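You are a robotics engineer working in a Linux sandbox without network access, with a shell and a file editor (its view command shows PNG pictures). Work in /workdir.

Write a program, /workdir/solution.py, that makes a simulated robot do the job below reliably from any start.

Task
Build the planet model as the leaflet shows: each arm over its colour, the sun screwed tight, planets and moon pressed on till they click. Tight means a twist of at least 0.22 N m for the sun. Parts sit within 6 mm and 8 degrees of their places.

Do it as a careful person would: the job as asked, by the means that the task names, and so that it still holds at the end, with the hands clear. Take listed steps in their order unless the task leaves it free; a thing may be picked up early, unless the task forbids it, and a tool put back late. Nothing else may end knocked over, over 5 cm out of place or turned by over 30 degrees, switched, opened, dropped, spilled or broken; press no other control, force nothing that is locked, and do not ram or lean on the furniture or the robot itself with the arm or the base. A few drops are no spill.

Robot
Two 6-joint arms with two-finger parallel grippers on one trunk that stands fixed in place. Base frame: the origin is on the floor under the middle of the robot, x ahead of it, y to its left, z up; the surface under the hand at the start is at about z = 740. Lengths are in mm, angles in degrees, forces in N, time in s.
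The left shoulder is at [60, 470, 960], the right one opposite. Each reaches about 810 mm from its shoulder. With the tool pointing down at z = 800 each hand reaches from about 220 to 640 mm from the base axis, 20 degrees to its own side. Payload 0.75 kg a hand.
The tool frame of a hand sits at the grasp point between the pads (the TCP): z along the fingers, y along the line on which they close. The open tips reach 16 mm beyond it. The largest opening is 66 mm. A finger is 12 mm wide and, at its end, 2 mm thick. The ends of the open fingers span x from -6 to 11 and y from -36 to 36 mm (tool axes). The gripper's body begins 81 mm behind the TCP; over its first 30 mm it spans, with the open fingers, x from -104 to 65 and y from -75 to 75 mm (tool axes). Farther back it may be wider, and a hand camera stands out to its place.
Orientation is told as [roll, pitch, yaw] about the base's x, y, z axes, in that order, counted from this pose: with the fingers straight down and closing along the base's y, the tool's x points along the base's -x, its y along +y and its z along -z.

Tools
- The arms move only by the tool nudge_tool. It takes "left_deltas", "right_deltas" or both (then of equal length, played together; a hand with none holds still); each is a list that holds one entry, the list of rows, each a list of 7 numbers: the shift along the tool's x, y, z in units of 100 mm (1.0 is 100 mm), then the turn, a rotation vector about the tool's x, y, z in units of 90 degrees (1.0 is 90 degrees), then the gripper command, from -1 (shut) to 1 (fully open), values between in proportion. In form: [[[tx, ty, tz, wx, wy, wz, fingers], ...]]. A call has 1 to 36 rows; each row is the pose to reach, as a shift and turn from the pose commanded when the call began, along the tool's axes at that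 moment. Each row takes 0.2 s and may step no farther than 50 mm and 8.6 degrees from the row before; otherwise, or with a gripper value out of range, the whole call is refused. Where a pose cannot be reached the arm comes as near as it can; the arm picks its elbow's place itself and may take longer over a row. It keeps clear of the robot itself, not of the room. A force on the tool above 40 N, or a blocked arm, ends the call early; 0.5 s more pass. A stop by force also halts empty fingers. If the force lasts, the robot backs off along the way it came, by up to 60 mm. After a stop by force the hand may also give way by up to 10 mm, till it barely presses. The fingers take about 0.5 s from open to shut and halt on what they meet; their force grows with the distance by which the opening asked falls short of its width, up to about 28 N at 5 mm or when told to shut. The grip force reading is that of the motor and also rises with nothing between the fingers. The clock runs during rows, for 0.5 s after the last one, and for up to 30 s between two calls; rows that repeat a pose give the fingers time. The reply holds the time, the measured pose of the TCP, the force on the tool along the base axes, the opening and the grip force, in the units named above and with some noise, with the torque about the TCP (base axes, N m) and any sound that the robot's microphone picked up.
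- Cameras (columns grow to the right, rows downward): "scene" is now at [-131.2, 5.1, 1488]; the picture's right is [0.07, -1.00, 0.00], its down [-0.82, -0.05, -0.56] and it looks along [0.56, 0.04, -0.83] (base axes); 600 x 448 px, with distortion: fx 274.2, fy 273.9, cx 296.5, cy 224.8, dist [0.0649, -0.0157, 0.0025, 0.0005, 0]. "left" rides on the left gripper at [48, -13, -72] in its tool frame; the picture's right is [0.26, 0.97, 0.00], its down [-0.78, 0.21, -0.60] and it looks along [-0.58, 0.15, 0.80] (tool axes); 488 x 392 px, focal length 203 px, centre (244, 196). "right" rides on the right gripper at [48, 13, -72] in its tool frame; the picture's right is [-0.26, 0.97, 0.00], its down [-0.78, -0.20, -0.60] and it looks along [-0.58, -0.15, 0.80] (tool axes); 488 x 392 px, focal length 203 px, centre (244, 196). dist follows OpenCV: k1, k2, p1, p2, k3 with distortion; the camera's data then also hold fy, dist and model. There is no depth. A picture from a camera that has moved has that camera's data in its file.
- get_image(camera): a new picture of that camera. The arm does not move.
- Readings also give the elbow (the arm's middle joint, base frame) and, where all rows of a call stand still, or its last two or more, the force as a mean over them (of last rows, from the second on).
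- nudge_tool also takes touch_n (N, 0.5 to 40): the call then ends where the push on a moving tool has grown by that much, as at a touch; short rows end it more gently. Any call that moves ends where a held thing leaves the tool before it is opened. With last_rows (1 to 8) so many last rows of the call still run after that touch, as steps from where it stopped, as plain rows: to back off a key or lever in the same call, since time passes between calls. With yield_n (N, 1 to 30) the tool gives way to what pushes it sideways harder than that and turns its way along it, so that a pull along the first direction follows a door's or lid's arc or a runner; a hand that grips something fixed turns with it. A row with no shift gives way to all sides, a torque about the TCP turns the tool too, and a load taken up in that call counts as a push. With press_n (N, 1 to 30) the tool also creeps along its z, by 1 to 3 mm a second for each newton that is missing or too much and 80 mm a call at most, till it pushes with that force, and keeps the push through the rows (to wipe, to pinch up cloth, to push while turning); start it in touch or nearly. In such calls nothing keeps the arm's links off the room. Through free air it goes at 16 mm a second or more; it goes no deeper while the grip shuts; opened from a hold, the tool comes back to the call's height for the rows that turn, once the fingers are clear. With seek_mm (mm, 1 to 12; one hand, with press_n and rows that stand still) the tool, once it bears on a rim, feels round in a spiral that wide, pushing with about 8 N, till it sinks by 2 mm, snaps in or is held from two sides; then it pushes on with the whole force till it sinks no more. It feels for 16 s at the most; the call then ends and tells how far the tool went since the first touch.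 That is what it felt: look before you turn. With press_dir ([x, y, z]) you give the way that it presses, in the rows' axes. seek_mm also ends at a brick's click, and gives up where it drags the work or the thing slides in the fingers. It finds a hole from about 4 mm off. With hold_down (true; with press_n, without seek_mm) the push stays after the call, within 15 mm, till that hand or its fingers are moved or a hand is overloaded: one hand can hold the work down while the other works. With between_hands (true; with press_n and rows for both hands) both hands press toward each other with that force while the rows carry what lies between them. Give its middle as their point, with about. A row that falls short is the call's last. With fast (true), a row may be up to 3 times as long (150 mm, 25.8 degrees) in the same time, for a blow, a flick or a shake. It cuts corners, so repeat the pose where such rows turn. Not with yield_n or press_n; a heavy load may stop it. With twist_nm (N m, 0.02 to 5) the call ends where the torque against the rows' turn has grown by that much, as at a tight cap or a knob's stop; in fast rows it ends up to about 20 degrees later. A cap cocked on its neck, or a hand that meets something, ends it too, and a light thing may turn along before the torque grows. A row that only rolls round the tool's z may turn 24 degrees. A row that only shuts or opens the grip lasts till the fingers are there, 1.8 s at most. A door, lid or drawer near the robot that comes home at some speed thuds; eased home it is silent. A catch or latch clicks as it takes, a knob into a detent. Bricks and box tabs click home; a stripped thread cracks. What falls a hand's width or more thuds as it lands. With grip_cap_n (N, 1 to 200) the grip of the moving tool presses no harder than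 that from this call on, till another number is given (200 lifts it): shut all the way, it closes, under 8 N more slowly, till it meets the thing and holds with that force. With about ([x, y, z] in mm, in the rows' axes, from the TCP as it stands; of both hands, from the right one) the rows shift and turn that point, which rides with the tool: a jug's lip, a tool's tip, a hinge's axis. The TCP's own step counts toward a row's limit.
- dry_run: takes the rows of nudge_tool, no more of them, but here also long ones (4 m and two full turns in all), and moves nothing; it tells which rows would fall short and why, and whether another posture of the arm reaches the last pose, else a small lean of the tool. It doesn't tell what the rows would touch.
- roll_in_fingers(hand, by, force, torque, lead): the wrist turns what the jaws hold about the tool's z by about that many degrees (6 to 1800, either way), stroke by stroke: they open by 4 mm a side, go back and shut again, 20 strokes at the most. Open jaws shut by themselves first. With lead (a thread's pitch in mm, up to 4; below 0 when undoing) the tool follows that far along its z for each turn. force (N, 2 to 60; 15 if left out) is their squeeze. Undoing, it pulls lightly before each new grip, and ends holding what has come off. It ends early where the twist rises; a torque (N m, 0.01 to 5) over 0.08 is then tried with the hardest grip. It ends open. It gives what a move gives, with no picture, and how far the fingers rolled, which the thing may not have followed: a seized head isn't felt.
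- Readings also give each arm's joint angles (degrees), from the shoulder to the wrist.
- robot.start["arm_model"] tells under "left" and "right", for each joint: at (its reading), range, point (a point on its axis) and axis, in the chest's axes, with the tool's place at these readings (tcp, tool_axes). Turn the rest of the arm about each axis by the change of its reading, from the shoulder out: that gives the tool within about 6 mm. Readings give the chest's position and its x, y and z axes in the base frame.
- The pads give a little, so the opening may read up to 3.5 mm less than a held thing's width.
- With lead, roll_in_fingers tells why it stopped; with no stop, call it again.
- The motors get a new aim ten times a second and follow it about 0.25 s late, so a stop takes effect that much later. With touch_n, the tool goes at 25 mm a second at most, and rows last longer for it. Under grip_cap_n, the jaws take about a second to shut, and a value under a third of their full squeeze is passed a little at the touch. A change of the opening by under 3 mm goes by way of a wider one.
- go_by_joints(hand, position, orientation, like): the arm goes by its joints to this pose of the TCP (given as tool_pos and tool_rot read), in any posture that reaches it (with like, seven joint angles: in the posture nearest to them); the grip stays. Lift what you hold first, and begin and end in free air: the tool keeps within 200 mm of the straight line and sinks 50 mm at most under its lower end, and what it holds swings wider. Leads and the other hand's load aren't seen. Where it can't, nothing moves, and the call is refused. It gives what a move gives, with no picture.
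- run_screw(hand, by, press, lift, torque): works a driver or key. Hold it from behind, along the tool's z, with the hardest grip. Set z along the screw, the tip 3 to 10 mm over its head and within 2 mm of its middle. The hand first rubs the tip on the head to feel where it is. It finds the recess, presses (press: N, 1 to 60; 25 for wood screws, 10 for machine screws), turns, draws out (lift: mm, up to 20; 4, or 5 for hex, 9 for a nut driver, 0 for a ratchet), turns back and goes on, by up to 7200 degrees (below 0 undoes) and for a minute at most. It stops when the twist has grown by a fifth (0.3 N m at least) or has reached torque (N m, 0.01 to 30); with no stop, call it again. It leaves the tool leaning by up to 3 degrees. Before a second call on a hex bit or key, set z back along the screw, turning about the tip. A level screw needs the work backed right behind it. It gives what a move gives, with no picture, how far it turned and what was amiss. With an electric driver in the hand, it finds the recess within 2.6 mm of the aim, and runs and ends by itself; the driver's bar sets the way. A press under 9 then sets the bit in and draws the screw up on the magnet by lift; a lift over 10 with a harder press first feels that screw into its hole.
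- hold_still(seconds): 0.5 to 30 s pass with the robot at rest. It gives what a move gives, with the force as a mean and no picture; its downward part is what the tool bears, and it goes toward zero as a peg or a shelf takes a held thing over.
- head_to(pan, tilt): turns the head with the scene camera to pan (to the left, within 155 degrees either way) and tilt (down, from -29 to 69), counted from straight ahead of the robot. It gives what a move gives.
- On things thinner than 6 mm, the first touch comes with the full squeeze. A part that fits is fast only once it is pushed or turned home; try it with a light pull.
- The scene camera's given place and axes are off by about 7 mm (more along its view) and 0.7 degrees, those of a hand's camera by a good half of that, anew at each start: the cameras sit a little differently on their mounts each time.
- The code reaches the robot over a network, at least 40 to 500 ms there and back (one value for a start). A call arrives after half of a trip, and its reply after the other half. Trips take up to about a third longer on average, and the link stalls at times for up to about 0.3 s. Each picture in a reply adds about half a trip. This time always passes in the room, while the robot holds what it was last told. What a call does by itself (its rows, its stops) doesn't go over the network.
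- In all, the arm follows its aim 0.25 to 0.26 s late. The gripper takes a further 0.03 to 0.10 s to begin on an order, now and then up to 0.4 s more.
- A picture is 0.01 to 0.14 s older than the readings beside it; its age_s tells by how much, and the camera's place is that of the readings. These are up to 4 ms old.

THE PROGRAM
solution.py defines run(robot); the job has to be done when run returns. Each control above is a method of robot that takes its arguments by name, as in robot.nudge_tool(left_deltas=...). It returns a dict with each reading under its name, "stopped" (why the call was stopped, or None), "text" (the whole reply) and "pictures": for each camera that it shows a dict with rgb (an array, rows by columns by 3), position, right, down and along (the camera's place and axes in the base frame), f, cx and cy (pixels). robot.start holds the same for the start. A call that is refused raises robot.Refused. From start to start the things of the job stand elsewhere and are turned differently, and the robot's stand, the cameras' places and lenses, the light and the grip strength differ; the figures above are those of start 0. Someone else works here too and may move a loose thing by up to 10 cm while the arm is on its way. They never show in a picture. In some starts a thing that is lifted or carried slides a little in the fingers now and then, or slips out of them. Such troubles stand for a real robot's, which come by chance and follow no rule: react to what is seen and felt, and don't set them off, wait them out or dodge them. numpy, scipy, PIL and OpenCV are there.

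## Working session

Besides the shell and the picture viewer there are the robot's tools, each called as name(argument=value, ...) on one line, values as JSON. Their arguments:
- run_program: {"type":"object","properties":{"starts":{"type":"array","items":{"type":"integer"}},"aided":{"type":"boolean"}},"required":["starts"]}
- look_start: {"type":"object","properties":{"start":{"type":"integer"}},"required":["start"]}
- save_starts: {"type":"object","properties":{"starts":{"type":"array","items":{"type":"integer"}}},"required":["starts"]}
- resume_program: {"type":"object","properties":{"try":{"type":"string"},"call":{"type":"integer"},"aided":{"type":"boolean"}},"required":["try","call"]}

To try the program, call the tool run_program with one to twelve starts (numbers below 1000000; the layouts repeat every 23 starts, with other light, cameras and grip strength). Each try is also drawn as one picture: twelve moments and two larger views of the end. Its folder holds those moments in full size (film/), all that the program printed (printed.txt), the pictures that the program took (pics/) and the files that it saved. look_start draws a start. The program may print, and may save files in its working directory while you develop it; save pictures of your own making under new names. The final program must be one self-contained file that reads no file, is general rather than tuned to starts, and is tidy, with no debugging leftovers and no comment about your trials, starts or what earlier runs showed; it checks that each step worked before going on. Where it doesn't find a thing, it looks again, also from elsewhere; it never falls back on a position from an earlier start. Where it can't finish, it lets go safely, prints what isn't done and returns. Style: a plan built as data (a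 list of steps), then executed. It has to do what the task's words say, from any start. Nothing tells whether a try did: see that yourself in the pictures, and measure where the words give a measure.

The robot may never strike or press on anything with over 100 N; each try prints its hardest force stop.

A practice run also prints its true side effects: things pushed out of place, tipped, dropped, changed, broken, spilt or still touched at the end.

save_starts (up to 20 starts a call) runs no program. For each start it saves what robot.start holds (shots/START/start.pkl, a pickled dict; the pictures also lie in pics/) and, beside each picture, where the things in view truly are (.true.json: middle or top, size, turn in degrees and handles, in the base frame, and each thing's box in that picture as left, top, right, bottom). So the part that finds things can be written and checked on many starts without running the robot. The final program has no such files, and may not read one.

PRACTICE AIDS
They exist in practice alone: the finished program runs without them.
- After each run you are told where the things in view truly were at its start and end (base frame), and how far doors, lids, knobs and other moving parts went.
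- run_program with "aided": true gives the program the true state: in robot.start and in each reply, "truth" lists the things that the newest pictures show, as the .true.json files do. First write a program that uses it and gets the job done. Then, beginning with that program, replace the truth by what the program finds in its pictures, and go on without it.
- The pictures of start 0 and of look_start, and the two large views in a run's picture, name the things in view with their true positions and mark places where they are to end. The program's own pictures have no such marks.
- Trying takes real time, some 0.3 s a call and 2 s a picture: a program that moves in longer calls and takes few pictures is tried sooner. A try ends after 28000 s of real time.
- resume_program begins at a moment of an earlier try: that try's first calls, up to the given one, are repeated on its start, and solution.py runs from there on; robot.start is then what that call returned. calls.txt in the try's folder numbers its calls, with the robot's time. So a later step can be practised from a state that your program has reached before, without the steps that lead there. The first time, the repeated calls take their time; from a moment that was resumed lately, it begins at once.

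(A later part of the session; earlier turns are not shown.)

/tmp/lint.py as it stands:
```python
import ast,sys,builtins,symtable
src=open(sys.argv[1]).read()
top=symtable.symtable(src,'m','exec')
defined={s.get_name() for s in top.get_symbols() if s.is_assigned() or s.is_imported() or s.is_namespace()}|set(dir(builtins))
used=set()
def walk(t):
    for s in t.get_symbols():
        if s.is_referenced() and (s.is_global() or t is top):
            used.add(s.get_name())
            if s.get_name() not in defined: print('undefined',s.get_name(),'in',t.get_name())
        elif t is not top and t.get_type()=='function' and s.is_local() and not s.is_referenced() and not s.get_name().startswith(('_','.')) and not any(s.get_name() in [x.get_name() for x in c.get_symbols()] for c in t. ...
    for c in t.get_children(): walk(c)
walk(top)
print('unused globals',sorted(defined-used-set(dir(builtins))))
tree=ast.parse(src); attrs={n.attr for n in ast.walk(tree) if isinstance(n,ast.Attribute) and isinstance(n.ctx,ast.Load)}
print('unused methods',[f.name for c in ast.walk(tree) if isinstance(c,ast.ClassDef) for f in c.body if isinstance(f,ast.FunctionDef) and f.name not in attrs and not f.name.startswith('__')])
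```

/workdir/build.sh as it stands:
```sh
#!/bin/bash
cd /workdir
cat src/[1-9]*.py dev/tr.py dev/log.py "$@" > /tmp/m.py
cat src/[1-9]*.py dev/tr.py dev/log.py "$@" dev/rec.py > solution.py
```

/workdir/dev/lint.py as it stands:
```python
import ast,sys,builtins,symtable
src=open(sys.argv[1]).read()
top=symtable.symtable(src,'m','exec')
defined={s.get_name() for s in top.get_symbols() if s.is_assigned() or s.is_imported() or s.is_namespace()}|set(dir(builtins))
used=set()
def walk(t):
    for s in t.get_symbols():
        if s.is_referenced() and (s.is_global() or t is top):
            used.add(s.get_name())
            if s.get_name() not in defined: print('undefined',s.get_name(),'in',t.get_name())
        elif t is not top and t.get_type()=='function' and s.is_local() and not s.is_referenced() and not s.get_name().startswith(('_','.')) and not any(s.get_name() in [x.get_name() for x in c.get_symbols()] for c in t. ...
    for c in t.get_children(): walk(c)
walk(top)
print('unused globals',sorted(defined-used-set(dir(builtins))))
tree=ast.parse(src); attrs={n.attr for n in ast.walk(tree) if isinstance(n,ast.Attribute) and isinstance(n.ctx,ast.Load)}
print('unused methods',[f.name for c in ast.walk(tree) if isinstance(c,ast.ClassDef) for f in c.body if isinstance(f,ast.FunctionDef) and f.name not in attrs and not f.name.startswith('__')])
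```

```bash
cd /workdir && sed -n 1,290p src/80_build.py
```

```text
# ------------------------------------------------------- handling the parts

STROKE, FREE_RUN = rad(120), rad(1400)      # half a stroke of the wrist; what the sun surely turns freely
THREAD, TIGHT = 5.5, .33                    # the sun's way down its thread; the torque to end with
TOUCH = 7.                                  # the force that shows a touch, above the joints' friction


class Builder(Workshop):
    """The steps of the job."""

    def __init__(self, robot):
        super().__init__(robot)
        self.site = None
        self.screwed = 0            # the angle by which the sun has been turned on its thread
        self.pressed, self.doubts = set(), []

    def plan(self, part, targets, for_fitting):
        room = self.room(part)
        plans = []
        for tight in (False, True):
            plan = plan_transfer(self.arms, room, part, targets, for_fitting, tight)
            plans.append((plan[0] + 4 * tight, *plan[1:]))
            if plan[0] < 9:
                break
        return cheapest(plans)

    def reach_down(self, arm, goal, tolerance, fix=np.zeros(3)):
        """Dips to a free pose again and again, each time aiming off by what was amiss; returns by how much."""
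        for gain in (1, .7, .5, .4, .4, .4, .4):
            miss = arm.dip(goal + fix) + fix
            if arm.force[2] > TOUCH:
                miss[2] = min(miss[2], 0)
            log('   dip', miss @ leaning(bearing(np.cross(goal.R[:, 1], EZ)), 0))
            if np.all(abs(miss @ leaning(bearing(np.cross(goal.R[:, 1], EZ)), 0)) < tolerance):
                return fix - .5 * miss
            fix = fix - gain * miss
        return fix

    def pick(self, part, targets, for_fitting, limit):
        """Looks at a part from close by and takes it; returns the arm and the target for the part.

        Returns nothing if no hold serves one of the targets at a cost under the limit.
        """
        for _ in range(5):
            self.find_missed()
            if not part.pose:
                self.search(part)
            if for_fitting and part.lying:
                return None
            cost, *plan = self.plan(part, targets, for_fitting)
            if cost > limit:
                return None
            (arm, hold, target), before = plan, part.pose
            log('plan', part.name, arm.side, round(cost, 1), deg(arm.inverse(before @ hold.tool)).round(), deg(arm.inverse(target @ hold.tool)).round(), 'lean', round(deg(np.arccos(-hold.tool.R[2, 2]))))
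            views = self.side_view(arm, part, before @ hold.tool)
            pose, merit = examine(part, before, views, self.ground, 1)
            if merit > .3 and norm(pose.p - before.p) < 9 and not self.missed - {part}:
                arm.opening = hold.opening
                self.travel(arm, arm.inverse(before @ hold.tool + EZ * 60), hold=0)
                arm.follow([arm.inverse(before @ hold.tool + EZ * 25)], hold=2, step=15)
                pose, merit = examine(part, pose, views + [self.review(arm.view())], self.ground, 1.5)
            log('  seen', pose.p - before.p, deg([pose.yaw, pose.tilt]), round(merit, 2), truth_gap(self, part, pose))
            if merit < (.28 if norm(pose.p - before.p) < 3 else GOOD_FIT):
                self.missed.add(part)
                continue
            part.pose = pose
            self.missed.discard(part)
            if self.missed or norm(pose.p - before.p) > 8 or norm(turn_vector(pose.R @ before.R.T)) > .25:
                continue
            if self.grasp(arm, part, hold):
                return arm, target
        raise Trouble(f'the {part.name} could not be picked up')

    def grasp(self, arm, part, hold):
        """Comes down on a part, grips and lifts it; tells whether it is in the fingers."""
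        goal = part.pose @ hold.tool
        self.reach_down(arm, goal, (2, .6, 1.5) if part.kind == 'planet' else (1.5, 1.5, 1.5))
        if arm.force[2] > TOUCH and arm.tool.p[2] - goal.p[2] > 3:
            log('  blocked', arm.tool.p - goal.p, arm.force)
            tips = [[PAD_MIDDLE, side * (arm.opening / 2 + 1), TIP + 2, 2] for side in (1, -1)]
            self.pegs = np.vstack([self.pegs, arm.tool.carry(tips)])
            arm.glide(arm.tool + EZ * 50, hold=2)
            return False
        arm.load, arm.held, arm.snapped = part, arm.tool.inverse() @ part.pose, False
        arm.grip(0)
        log('  grip', arm.width, arm.held.p, (arm.tool.inverse() @ part.pose).p, arm.force)
        if not 2 * part.radius - 4.5 < arm.width < hold.width + 2:
            self.let_go(arm)
            return False
        arm.held = arm.tool.inverse() @ part.pose
        arm.held.p[1] = 0
        arm.glide(arm.tool + EZ * 14, 4)
        arm.glide(arm.tool + EZ * 36, hold=2)
        self.check_hold(arm, 4 if part.lying else .6)
        return True

    def check_hold(self, arm, doubt=.6):
        """Sees where the part sits in the fingers; returns the picture."""
        view, part = arm.view(), arm.load
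        if arm.width < 2 * part.radius - 6:
            raise Trouble(f'the {part.name} slipped out of the fingers')
        seen, merit = fit_held(part, arm.held, view, doubt)
        log('  held', seen.p - arm.held.p, deg(turn_vector(seen.R @ arm.held.R.T)), round(merit, 2), truth_held(self, arm, seen))
        keep(view, part, seen, arm.held)
        if merit > .3:
            arm.held = seen
        return view

    def let_go(self, arm, rise=50, relax=True):
        if relax:
            arm.relax()
        arm.load = None
        arm.grip(arm.width + 9)
        arm.glide(arm.tool + EZ * 12, 4)
        arm.glide(arm.tool + EZ * (rise - 12), hold=2)

    # ---- making room

    def free_spots(self, part, arm):
        """Some (cost, pose) on the bare table where a part can be put down and picked up again."""
        room, spots = self.room(part), {}
        for p in table_grid(270, 520, -520, 521, 25).reshape(-1, 3):
            reach = norm((p - arm.base.p)[:2])
            for yaw in range(0, 360, 30 if part.kind == 'arm' else 360) if 360 < reach < 570 else ():
                pose = Pose(p + EZ * part.foot, rot_z(rad(yaw) + bearing(p - arm.base.p)))
                balls = part.placed_balls(pose)
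                about = (balls[::2, None, :3] + rim(part.radius + 16, 0, 8)).reshape(-1, 3)
                if room.floor(about).max() == TABLE and about[:, 0].min() > 240:
                    gap = room.ball_gaps(balls)[1]
                    if gap > 22 and not self.keep_out(balls + [0, 0, 0, 12]):
                        cost = 60 / gap + abs(reach - 470) / 60 + norm(p - part.pose.p) / 250
                        spots.setdefault((yaw, 0 if part.kind == 'arm' else reach // 50), []).append((cost, pose))
        spots = [cheapest(alike) for alike in spots.values()]
        if part.foot and part.lying:
            spots += [(cost + 14, Pose(pose.p + EZ * (part.rests[0][1] - part.foot), part.pose.R))
                      for cost, pose in spots]
        return spots

    def set_aside(self, part):
        """Puts a part down on a free spot within easy reach, or at least drags it nearer."""
        spots = {arm: self.free_spots(part, arm) for arm in self.arms}
        far = min(norm((part.pose.p - arm.base.p)[:2]) for arm in self.arms) > 710
        picked = self.pick(part, spots.get, False, 16 if far else 99)
        if picked:
            self.put_down(*picked)
        elif far:
            self.draw_near(part)

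    def draw_near(self, part):
        """Bears on a part with the fingertips and drags it toward the shoulder; a ball rolls under them."""
        room, options = self.room(part), []
        opening, stroke = (part.radius, 1.6 * part.radius) if part.foot else (0, 45)
        for arm, lean, angle in product(self.arms, rad(np.arange(40, 62, 2)), rad([35, 25, 15])):
            inward = unit((arm.base.p - part.pose.p) * [1, 1, 0])
            point = (.87 * part.radius * (EZ * np.cos(angle) - inward * np.sin(angle)) if part.foot else
                     EZ * part.hole[0, 2] + inward * (part.radius - 6 * angle / rad(35)))
            tool = hold_at(point, bearing(-inward), lean, 0, 0, 0, 0, FINGERTIP[:, 0].max()).tool
            options.append((effort(arm, room, tool + part.pose.p, opening) ** .5 - 20 * angle, arm, tool, inward))
        cost, arm, tool, inward = cheapest(options)
        if cost == np.inf:
            raise Trouble(f'the {part.name} is out of reach')
        log('drag', part.name, arm.side, cost, deg(arm.inverse(tool + part.pose.p)).round())
        views = self.side_view(arm, part, tool + part.pose.p)
        arm.opening = opening
        self.travel(arm, arm.inverse(tool + part.pose.p + EZ * 45))
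        pose, merit = examine(part, part.pose, views + [arm.view()], self.ground, 1.5)
        log('  seen', pose.p - part.pose.p, merit, truth_gap(self, part, pose))
        if merit > .3 and norm(pose.p - part.pose.p) < 6:
            touch = tool + pose.p
            self.reach_down(arm, touch + EZ * 5, (2, 2, 2))
            arm.lower(touch.p[2] - 4, 3)
            log('  touch', arm.tool.p - touch.p, arm.force)
            arm.glide(arm.tool + inward * stroke, 4, force=3 * inward - 4 * EZ, hold=1)
            log('  dragged', arm.tool.p - touch.p, arm.force, truth_gap(self, part, pose))
            arm.glide(arm.tool + EZ * 50, hold=2)
        self.search(part)

    def put_down(self, arm, target=None):
        """Sets the held part down at a target, or wherever it can if the hand does not reach that."""
        for _ in range(3):
            if not target or arm.reach(target @ arm.held.inverse()) is None:
                hold = Hold(arm.held.inverse(), arm.width, arm.width)
                cost, target = best_target(arm, self.room(arm.load), arm.load, hold, self.free_spots(arm.load, arm))
                if cost == np.inf:
                    raise Trouble(f'there is no place to put the {arm.load.name} down')
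            self.travel(arm, arm.inverse(target @ arm.held.inverse() + EZ * 50))
            self.check_hold(arm)
            goal = target @ arm.held.inverse()
            if arm.reach(goal) is not None:
                break
        arm.glide(goal + EZ * 22)
        self.reach_down(arm, goal + EZ * 8, (6, 6, 9))
        arm.sink(arm.tool.p[2] - goal.p[2] + 1.5, 1)
        log('  down', arm.tool.p - goal.p, arm.force)
        arm.load.pose = arm.tool @ arm.held
        self.let_go(arm)

    def in_the_way(self, balls, start, end):
        """Whether balls lie in the dial's way from start to end, or where the model will stand."""
        path = np.linspace(start[:2], end[:2], 20)
        model = [(*end[:2], 120)] + [(*end[:2] + r * rot_z(self.dial.yaw + k * np.pi / 3)[:2, 0], 35)
                                     for k, name in enumerate(ARROWS)
                                     for r in np.linspace(60, self.parts[name + ' arm'].pins[-1][0], 4)]
        discs = np.vstack([np.c_[path, np.full(20, 112)], model])
        return (cdist(balls[:, :2], discs[:, :2]) - balls[:, 3:] - discs[:, 2]).min() < 0

    def keep_out(self, balls):
        return self.in_the_way(balls, self.dial.p, self.site)

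    def choose_site(self):
        """The place in reach of both hands from above to which the dial slides with least ado."""
        floor, options = self.ground.under(self.clutter), []
        nearest = DECK[0][:, 0].max() + 22 - min(
            np.cos(self.dial.yaw + k * np.pi / 3) * self.parts[name + ' arm'].pins[-1][0]
            for k, name in enumerate(ARROWS))
        for site in table_grid(325, 380, -60, 61, 10, self.dial.p[2]).reshape(-1, 3):
            left, right = (norm((site - arm.base.p)[:2]) for arm in self.arms)
            swept = np.linspace(self.dial.p, site, 20)[2:, None] + rim(108, 0, 40)
            blocking = sum(self.in_the_way(part.placed_balls(), self.dial.p, site)
                           for part in self.parts.values() if part.pose)
            options.append((blocking + 20 * (floor(swept) > TABLE).mean() + max(nearest - site[0], 0) / 2
                            + max(left - 560, 0) / 20
                            + max(right - 550, 0) / 10 + norm(site - self.dial.p) / 500, site))
        self.site = cheapest(options)[1]
        log('site', self.site, cheapest(options)[0])

    def clear_the_way(self):
        self.choose_site()
        for _ in range(10):
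            self.find_missed()
            blocking = [p for p in self.parts.values() if p.pose and self.keep_out(p.placed_balls())]
            if not blocking:
                return
            self.set_aside(min(blocking, key=lambda part: part.pose.p[0]))
        raise Trouble("parts still lie in the dial's way")

    def check_dial(self, view):
        """Brings the dial's pose up to date from a view of it; tells whether that was clear."""
        dial, count = fit_dial(view, self.dial, True)
        if count < 30:
            dial, _ = spot_dial(view, self.dial.p, 130, self.dial.yaw + rad(np.arange(-40, 41, 5)))
            dial, count = fit_dial(view, dial, True)
        log('  dial', count, dial.p - self.dial.p, deg(wrap(dial.yaw - self.dial.yaw)).round(2))
        if count >= 30:
            change = dial @ self.dial.inverse()
            for part in self.parts.values():
                if part.fitted:
                    part.pose = change @ part.pose
            self.dial = dial
        return count >= 30

    def slide_dial(self):
        """Draws the dial by its post to the site."""
        for _ in range(5):
            way = self.site - self.dial.p
            if norm(way) < 12:
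                break
            room, options = self.room(self.dial), []
            for arm, flat, lean, height in product(self.arms, rad(np.arange(30, 360, 60)), rad(np.arange(0, 66, 7.5)), (35, 55)):
                hold = hold_at(EZ * height, flat, lean, 12, 10, 26, 0).tool
                costs = [effort(arm, room, self.dial @ hold + way * s, 36, (0, 40, 80)) for s in np.linspace(0, 1, 11)]
                count = int(np.cumprod(np.array(costs) < 12).sum())
                if count > 1:
                    options.append((np.mean(costs[:count]) + lean - 3 * count, arm, hold, (count - 1) / 10))
            if not options:
                raise Trouble('the dial is out of reach')
            _, arm, hold, share = cheapest(options)
            log('slide', arm.side, share, deg(arm.inverse(self.dial @ hold)).round(), deg(arm.inverse(self.dial @ hold + way * share)).round())
            before = self.dial.p
            self.check_dial(self.look(arm, arm.inverse(self.dial @ hold + EZ * 85)))
            if norm(self.dial.p - before) > 10:
                continue
            arm.opening = 36
            arm.glide(self.dial @ hold + EZ * 15)
            self.reach_down(arm, self.dial @ hold, (3, 1.5, 5))
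            arm.grip(0)
            start = arm.tool
            if 6 < arm.width < 13:
                arm.glide(start + way * share, 9, force=9 * unit(way))
            self.dial = self.dial + (arm.tool.p - start.p) * [1, 1, 0]
            log('  slid', arm.width, arm.tool.p - start.p - way * share, arm.force)
            arm.relax()
            arm.grip(36)
            arm.glide(arm.tool + EZ * 85, hold=2)
            self.check_dial(arm.view())
        self.dial_places.append(self.dial)
        for arm in sorted(self.arms, key=lambda arm: arm is not self.working):
            self.sight_dial(arm, 7, (135, 180))
```

```bash
cd /workdir && sed -n 290,540p src/80_build.py; cat sim.py
```

```text
            self.sight_dial(arm, 7, (135, 180))
        self.recalibrate()
        if norm(self.site - self.dial.p) > 25:
            raise Trouble('the dial is not at its site')
        self.ground.lay(self.dial(rim(100, 0, 40)))

    # ---- fitting

    def fetch(self, part, target):
        """Picks a part up so that it can be fitted at target, if need be by way of a free spot."""
        for limit in [3.5] * (part.kind == 'planet') + [14] * 6:
            picked = self.pick(part, lambda arm: [(0, target)], True, limit)
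            if picked:
                return picked
            self.set_aside(part)
        raise Trouble(f'no hold serves to fit the {part.name}')

    def hover(self, arm, place, height):
        """Brings the held part over a place on the dial; returns a picture from there."""
        self.travel(arm, arm.inverse(self.dial @ place @ arm.held.inverse() + EZ * height))
        view = self.check_hold(arm)
        self.check_dial(view)
        return view

    def feel_in(self, arm, place, entry, probe, catch=np.inf):
        """Pecks until the held part slips on; place is its pose when it is home.

        A part that misses stops entry above its place.  A peck goes probe deeper than that,
        and the part is on when it snaps, or sinks by more than catch.
        """
        grid = table_grid(-5, 5.1, -5, 5.1, .25, 0)
        belief, arm.snapped = np.exp(-(norm(grid, axis=2) / 1.4) ** 2 / 2), False
        fix = self.reach_down(arm, place @ arm.held.inverse() + EZ * (entry + 10), (9, 9, 9))
        for _ in range(7):
            aim = grid.reshape(-1, 3)[cv2.GaussianBlur(belief, (0, 0), 3.5).argmax()]
            top = place @ arm.held.inverse() + aim + EZ * entry
            fix = self.reach_down(arm, top + EZ * 4, (.7, .7, 1.5), fix)
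            arm.lower(top.p[2] - probe, 3.5)
            for least in (-3, 1, probe / 2):
                if not arm.snapped and least < top.p[2] - arm.tool.p[2] < probe - 1:
                    arm.sink(0, 3)
                    log('     push', arm.tool.p - top.p, arm.force, arm.snapped)
            log('   peck', aim[:2], arm.tool.p - top.p, arm.force, arm.snapped, truth_held(self, arm, arm.held))
            if arm.load.kind == 'sun':
                self.check_hold(arm)
            if arm.snapped or place.p[2] + entry - (arm.tool @ arm.held).p[2] > catch:
                return
            belief *= 1 - .85 * np.exp(-(norm(grid - aim, axis=2) / 1.2) ** 4)
            arm.glide(top + EZ * 14, 6, hold=2)
            self.check_hold(arm)
        raise Trouble(f'the {arm.load.name} does not go on')

    def inspect(self, arm, part):
        """Makes sure by sight that a part sits in its place; if not, it counts as lost."""
        spread = {'arm': [.5, .5, 4, .3, .3, 2], 'collar': [.5, .5, 4, 0, 0, 0],
                  'ring': [1, 1, 3, 6, 6, 0]}.get(part.kind, [2, 2, 1, 0, 0, 0])
        for swing in (None, -40, 0, 40):
            if swing is None:
                views = [arm.view()]
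            else:
                options = self.vantages(arm, part.pose.p, (90, 140, 200), (20, 35, 5, 50), (swing,))
                views = [self.look(arm, q) for q in options[:1]]
            pose, merit = refit(part, part.pose, views, spread)
            log('  after', pose.p - part.pose.p, deg(turn_vector(pose.R @ part.pose.R.T)), round(merit, 2), truth_gap(self, part))
            if merit > .35 and norm(pose.p - part.pose.p) < 5:
                return pose
        part.fitted = False
        self.missed.add(part)
        raise Trouble(f'the {part.name} is not in its place')

    def thread_on(self, name, level, colour=None):
        """Slides an arm or the collar down the post, to its level in the stack."""
        part, turned = self.parts[name], ARROWS.index(colour) * np.pi / 3 if colour else 0
        if part.fitted:
            self.inspect(self.working, part)
            return
        arm, target = self.fetch(part, self.dial @ Pose(EZ * (FLANGE_TOP + HUB_HEIGHT * level), rot_z(turned)))
        place = self.dial.inverse() @ target
        entry = POST_TOP - place.p[2]
        self.hover(arm, place, entry + 40)
        self.feel_in(arm, self.dial @ place, entry, 10, 6)
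        seat = self.dial @ place @ arm.held.inverse()
        seat = seat + (arm.tool.p - seat.p) * [1, 1, 0]
        for push in (4, 9, 15):
            arm.glide(seat - EZ, 5, force=-EZ * push, hold=1)
            log('  seat', arm.tool.p - seat.p, arm.force, arm.width)
            if arm.tool.p[2] - seat.p[2] < 5:
                part.pose, part.fitted = self.dial @ place, True
                self.let_go(arm, entry + 45)
                self.inspect(arm, part)
                return
            arm.glide(arm.tool + EZ * 5, 3)
        raise Trouble(f'the {name} jams on the post')

    def upright(self, arm):
        """The tool's rotation over the post at the start of a stroke."""
        return leaning(bearing(self.dial.p - arm.base.p), 0) @ rot_z(-STROKE)

    def start_thread(self, part):
        """Sets the sun on the post's thread and keeps hold of it."""
        arm, _ = self.fetch(part, self.dial + EZ * (SUN_SEAT + part.foot))
        place = self.dial.inverse() @ Pose(self.dial.p + EZ * (SUN_SEAT + part.foot),
                                           rot_z((Pose(R=self.upright(arm)) @ arm.held).yaw))
        self.hover(arm, place, 45)
        self.feel_in(arm, self.dial @ place, STUD_TOP - SUN_SEAT, 6, 2.2)
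        part.pose, part.fitted, self.screwed = self.dial @ place, True, 0

    def stroke(self, arm, idles):
        """Turns the gripped sun by one stroke of the wrist; returns the torque beyond the idle one.

        Near the end of the thread it goes in steps, which grow shorter as it binds.
        """
        arm.send([arm.bearing_down(8)])
        start = angle = arm.q[5]
        torque = 0
        while angle < STROKE - rad(2) and torque < TIGHT:
            free = self.screwed < FREE_RUN or not idles
            angle = min(angle + rad(5 if torque > .1 else 360 if free else 18), STROKE)
            arm.roll_to(angle)
            if free:
                idles.append(arm.twist)
            torque = arm.twist - np.median(idles)
            log('     twist', round(deg(angle)), torque)
        self.screwed += angle - start
        return torque

    def screw_on(self, name):
        """Sets the sun on the post's thread and turns it, stroke by stroke, until it is tight."""
        part, idles, fix = self.parts[name], [], np.zeros(3)
        if not part.fitted:
            self.start_thread(part)
        arm = self.working
        for _ in range(16):
            goal = Pose(part.pose.p + EZ * (TIP - 9 + max(THREAD - self.screwed / (2 * np.pi), 0)), self.upright(arm))
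            if not arm.load:
                arm.opening = 62
                if norm(arm.tool.p - goal.p) > 20:
                    self.travel(arm, arm.inverse(goal + EZ * 50))
                arm.follow([arm.inverse(goal + EZ * 15)])
                fix = self.reach_down(arm, goal, (1.5, 1.5, 3), fix)
                arm.grip(0)
                arm.load, arm.held = part, arm.tool.inverse() @ part.pose
            if abs(arm.width - 2 * part.radius) > 5:
                break
            torque = self.stroke(arm, idles)
            log('  stroke', round(deg(self.screwed)), arm.twist, arm.tool.p - part.pose.p, arm.width, truth_gap(self, part))
            if torque >= TIGHT:
                self.let_go(arm, 70)
                self.inspect(arm, part)
                return
            arm.relax()
            arm.load = None
            arm.grip(62)
        self.let_go(arm, 70)
        self.inspect(arm, part)
        raise Trouble('the sun does not get tight')

    def set_on_pin(self, part, carrier, x, height):
        """Presses a planet onto its pin till it snaps, and lets go; tells whether it has stayed snapped on."""
        arm, target = self.fetch(part, carrier.pose @ Pose([x, 0, height - STUD + part.foot]))
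        place = self.dial.inverse() @ target
        views = [self.hover(arm, place, 60), self.hover(arm, place, 32)]
        top, clear = find_pin(views, carrier.pose([x, 0, height - .4]), 3 + x / 30)
        log('  pin', (top - carrier.pose([x, 0, height - .4])) @ carrier.pose.R, clear, truth_pin(self, carrier, x, top))
        place = self.dial @ place
        if clear > .2:
            place = Pose(top + EZ * (part.foot - STUD), place.R)
        self.feel_in(arm, place, STUD, STUD + 3)
        part.pose, part.fitted = place, True
        self.let_go(arm, relax=False)
        part.pose = self.inspect(arm, part)
        return arm.snapped

    def press_home(self, part, push):
        """Presses with the shut fingertips on a planet that stands on its pin; tells whether it snaps."""
        room, options = self.room(part), []
        for arm, lean, spin in product(self.arms, rad(np.arange(0, 46, 7.5)), SPINS):
            tool = spin @ hold_at(EZ * part.radius, 0, lean, 0, 0, 0, 0, PAD_MIDDLE + 4 * bool(lean)).tool
            options.append((effort(arm, room, tool + part.pose.p, 0) + 4 * lean + (arm is not self.working), arm, tool))
        _, arm, tool = cheapest(options)
        arm.opening, arm.snapped = 0, False
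        self.travel(arm, arm.inverse(tool + part.pose.p + EZ * 45))
        touch = tool + self.inspect(arm, part).p
        arm.glide(touch + EZ * 22)
        self.reach_down(arm, touch + EZ * 7, (.8, .8, 2), self.reach_down(arm, touch + EZ * 12, (9, 9, 9)))
        arm.lower(touch.p[2] - 4, 3)
        for _ in range(push // 3):
            if not arm.snapped:
                arm.sink(0, 3)
                log('   press', arm.tool.p - touch.p, arm.force, arm.snapped, truth_gap(self, part))
        arm.glide(arm.tool + EZ * 12, 4)
        arm.glide(arm.tool + EZ * 36, hold=2)
        part.pose = self.inspect(arm, part)
        return arm.snapped

    def press_on(self, name, colour, pin=0):
        part, carrier = self.parts[name], self.parts[colour + ' arm']
        if part.fitted and part in self.pressed:
            self.inspect(self.working, part)
            return
        snapped = not part.fitted and self.set_on_pin(part, carrier, *carrier.pins[pin])
        if not (snapped or any(self.press_home(part, push) for push in (9, 12, 18))):
            self.doubts.append(f'the {name} came loose again and did not click a second time')
        self.pressed.add(part)

    def lay_on(self, name, planet):
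        """Lowers the ring over its planet, onto the ledge."""
        part, planet = self.parts[name], self.parts[planet]
        if part.fitted:
            self.inspect(self.working, part)
            return
        arm, target = self.fetch(part, Pose(planet.pose.p))
        place = self.dial.inverse() @ target
        views = [self.hover(arm, place, 70), self.hover(arm, place, 40)]
        pose, merit = refit(planet, planet.pose, views, [3, 3, .5, 0, 0, 0])
        log('  planet', pose.p - planet.pose.p, merit, truth_gap(self, planet, pose))
        if merit > .3:
            planet.pose = pose
        place = Pose(planet.pose.p, (self.dial @ place).R)
        seat = place @ arm.held.inverse()
        self.reach_down(arm, seat + EZ * 14, (.7, .7, 2), self.reach_down(arm, seat + EZ * 22, (9, 9, 9)))
        arm.lower(seat.p[2] + .5, 2.5)
        log('  ring', arm.tool.p - seat.p, arm.force, truth_held(self, arm, arm.held))
        part.pose, part.fitted = place, True
        self.let_go(arm, 70, relax=False)
        self.inspect(arm, part)

    # ---- when something goes wrong

    def recover(self):
        """Puts down what the working hand still holds and takes the hand clear."""
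        arm = self.working
        if arm is None:
            return
        part = arm.load
        if part and not part.fitted and arm.width < 2 * part.radius - 6:
            part.pose, arm.load = Pose([*arm.tool.p[:2], TABLE + part.foot]), None
            self.missed.add(part)
        balls = arm.load.placed_balls(arm.held) if arm.load else None
        hemmed = self.room(arm.load).clearance(arm, arm.q, arm.width, balls) < 20
        if arm.load and not part.fitted:
            if hemmed:
                arm.glide(arm.tool + EZ * 100, 8, hold=2)
            self.check_hold(arm)
            self.put_down(arm)
        elif hemmed:
            self.let_go(arm)
# runs the plan on an ideal stand-in with perfect sight, to test the planning
import sys,time,pickle,json,glob,io,contextlib;sys.path[:0]=['/tmp','dev'];import m;from m import *;from fake import Fake
m.Arm.lead=lambda s,q:np.zeros((2,6))
m.examine=lambda part,guess,*a:(guess,.9);m.refit=lambda part,pose,*a:(pose,.9);m.fit_held=lambda part,held,*a:(held,.9)
m.find_pin=lambda v,top,r:(top,.5);m.Builder.check_dial=lambda s,v:True;m.Workshop.review=lambda s,v:v
m.Workshop.sight_dial=lambda *a:None;m.Workshop.recalibrate=lambda s:None
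class Ideal(Fake):
    n=0
    def rep(s):
        r=Fake.rep(s)
        for a in s.b.arms:
            p=a.load;w=max(a.opening,(2*max(p.radius,*(x[:,0].max() for x in p.solids[1:])) if p and p.kind=='planet' else 2*p.radius if p else 50.6 if s.b.parts['sun'].fitted and norm(a.tool.p-s.b.parts['sun'].pose.p)<16 else 10 if norm((a.tool.p-s.b.dial.p)[:2])<20 else 0))
            r[a.side+'_gripper_width']=w;r[a.side+'_torque']=[0,0,.5*(s.b.screwed>rad(1700))]
            if p and p.kind=='planet' and s.rng.random()<.15: r['heard']='snap'
            if not p and a.opening==0 and a is s.b.working and s.rng.random()<.2: r['heard']='snap'
        return r
m.Arm.give=lambda s,q,f:0
def setup(run,seed=0,lie=0.):
    d=glob.glob(f'runs/*start{run}')[-1] if isinstance(run,int) else 'runs/'+run;ck=min(glob.glob(d+'/ck_*.pkl'),key=lambda f:int(f.split('_')[-1][:-4]))
    R=Ideal(m,0);b=restore(R,ck);R.b=b;rng=R.rng=np.random.default_rng(seed+100*int(d.split('start')[1]));b.arms=[Arm(R,s) for s in SHOULDER];b.working=None
    for n,p in b.parts.items():
        if p.kind=='planet' and (p.lying and seed or rng.random()<lie and b.ground(p.pose.p)==740):
            tilt,h=p.rests[0];p.pose=Pose([*p.pose.p[:2],b.ground(p.pose.p)+h],rot_z(rng.uniform(0,7))@rot_y(tilt))
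    for a in b.arms: a.follow([PARKED[a.side]]);a.view()
    return R,b
if __name__=='__main__':
    for layout in eval(sys.argv[1]):
      for seed in eval(sys.argv[2]):
        R,b=setup(layout,seed,float(sys.argv[3]));out=io.StringIO();t=time.time();m.LOGF[0]=None;m.checkpoint=lambda *a:None
        lying={n:(p.pose.p.round().tolist(),round(deg(p.pose.yaw))) for n,p in b.parts.items() if p.lying}
        with contextlib.redirect_stdout(out): m.run(R,b,1)
        L=out.getvalue().split('\n');open(f'v/sim_{layout}_{seed}.txt','w').write(out.getvalue())
        print(layout,seed,f'{time.time()-t:.0f}s robot {R.t:.0f}s picks',sum(' plan ' in l for l in L),'maxcost',max(float(re.search(r'(left|right) (\S+)',l)[2]) for l in L if ' plan ' in l),lying,sorted({l[:70] for l in L if l.startswith('While')}),L[-2][:60],flush=True)
```

```bash
cd /workdir && sed -i "s/if p.kind=='planet' and (p.lying/if p.kind=='planet' and p.pose and (p.lying/; s/for n,p in b.parts.items() if p.lying}/for n,p in b.parts.items() if p.pose and p.lying}/" sim.py && ./build.sh && python3 dev/lint.py solution.py | grep -v "unused local"; head -40 runs/031_start70/log.txt; ls runs/031_start70
```

```text
unused globals ['EX', '_', 'field', 'heard', 'restore', 'truth_now']
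unused methods []
 169 calibrated 18 [0.2 0.3 0.3 0.1 0.1 0.1] [582.3 -19.9 760.5] -89.86
 187 found red arm [350.6 131.2 742. ] [-9.4  0. ] 0.94 [err [-0.9 -1.6  2. ] tilt 0]
 187 found blue arm [303.  -82.3 740.9] [-16.3   0. ] 0.93 [err [ 0.6 -1.   0.9] tilt 0]
 187 found orange arm [402.  271.9 741.1] [67.6  0. ] 0.88 [err [-1.9 -0.2  1.1] tilt 0]
 187 found green arm [779.4 298.1 739.8] [-87.4   0. ] 0.87 [err [-1.4  0.5 -0.2] tilt 0]
 187 found grey arm [571.4 250.2 745.3] [143.1   0. ] 0.87 [err [-0.8 -0.3 -0.7] tilt 0]
 187 found yellow arm [491.6 320.2 744.7] [0.4 0. ] 0.85 [err [-1.1  0.2 -1.3] tilt 0]
 204 found sun [ 638.3 -457.6  780.4] [0. 0.] 0.91 
 204 found planet ring [ 578.4 -300.2  754.4] [0. 0.] 0.9 [err [ 1.1 -0.3 -0.6] tilt 0]
 204 found brass collar [353.9 211.  739.2] [0. 0.] 0.89 [err [-1.4 -1.1 -0.8] tilt 0]
 204 found red planet [ 512.3 -153.5  756.9] [0. 0.] 0.81 [err [0.1 0.4 0.9] tilt 0]
 204 found yellow planet [ 541.1 -222.5  768.7] [0. 0.] 0.8 [err [ 1.9  0.4 -2.3] tilt 0]
 204 found blue planet [ 671.8 -153.6  758.4] [0. 0.] 0.79 [err [0.6 0.3 0.4] tilt 0]
 204 found green planet [ 470.7 -185.4  762.9] [0. 0.] 0.78 [err [ 0.4 -0.5 -1.1] tilt 0]
 204 found grey planet [ 397.4 -470.1  754.6] [0. 0.] 0.77 [err [ 2.1 -1.1 -0.4] tilt 0]
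 204 found orange planet [ 724.7 -145.3  766. ] [0. 0.] 0.7 [err [ 1.4  0.6 -2. ] tilt 0]
 205 CHECKPOINT step 0 call 76
 205 site [345.  -10.  760.5] 1.47
 207 plan blue arm right 2.8 [ 58.  38.  93.  -1.  48. -75.] [ 44.  35. 100.  -0.  45.  30.] lean 0
 226   seen [-0.3  0.  -0.3] [-15.8   0. ] 0.88 [err [ 0.4 -1.   0.6] tilt 0]
 229    dip [ 2.3 -0.7  0.1]
 230    dip [-0.5 -0.3  0.2]
 232   grip 21.0 [ 3.   0.3 19.1] [ 3.1  0.1 18.9]
 238   held [ 0.2 -0.4  0. ] [ 0.  -0.1  0.4] 0.73 [err [-0.9 -1.  -0.2] tilt 1] mine 1
 245   held [-0.2  0.2 -0. ] [0.1 0.3 0.1] 0.81 [err [ 0.6 -0.9  0.5] tilt 0] mine 0
 251    dip [ 0.  -0.9 -0.2]
 255   down [ 0.7 -0.3  0.2] [ 0.3 -0.6 14.5]
 260 CHECKPOINT step 1 call 96
 261 slide right 1.0 [ 50.  64.  39. -44.  52.  70.] [ 73.  41.  86. -58.  53. 110.]
 265   dial 29 [-0.3 -0.4  0. ] 0.04
 269    dip [-0.6  0.2  0.7]
 279   slid 10.0 [-1.7  0.7  0.3] [ 8.6  5.1 -1.5]
 287   dial 30 [-0.2 -0.5  0. ] 0.7
 412 calibrated 32 [0.2 0.3 0.3 0.1 0.1 0.1] [343.1 -10.  760.6] -89.61
 412 CHECKPOINT step 2 call 146
 412 plan yellow arm left 2.5 [-18.  35. 100.  -2.  38.  13.] [-59.  48.  69.  -0.  56.   0.] lean 8
 423   seen [-0.5 -0.8  0.4] [-0.3  0. ] 0.85 [err [-1.5  0.4 -1. ] tilt 0]
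 425    dip [ 0.3 -2.8  0.6]
 427    dip [-0.6 -0.4 -0.7]
 429   grip 21.5 [ 4.3  0.7 20.5] [ 4.3  0.4 20. ]
calls.txt
ck_146.pkl
ck_174.pkl
ck_200.pkl
ck_227.pkl
ck_255.pkl
ck_76.pkl
ck_96.pkl
film
film.png
log.txt
pics
printed.txt
rec.pkl
solution.py
```

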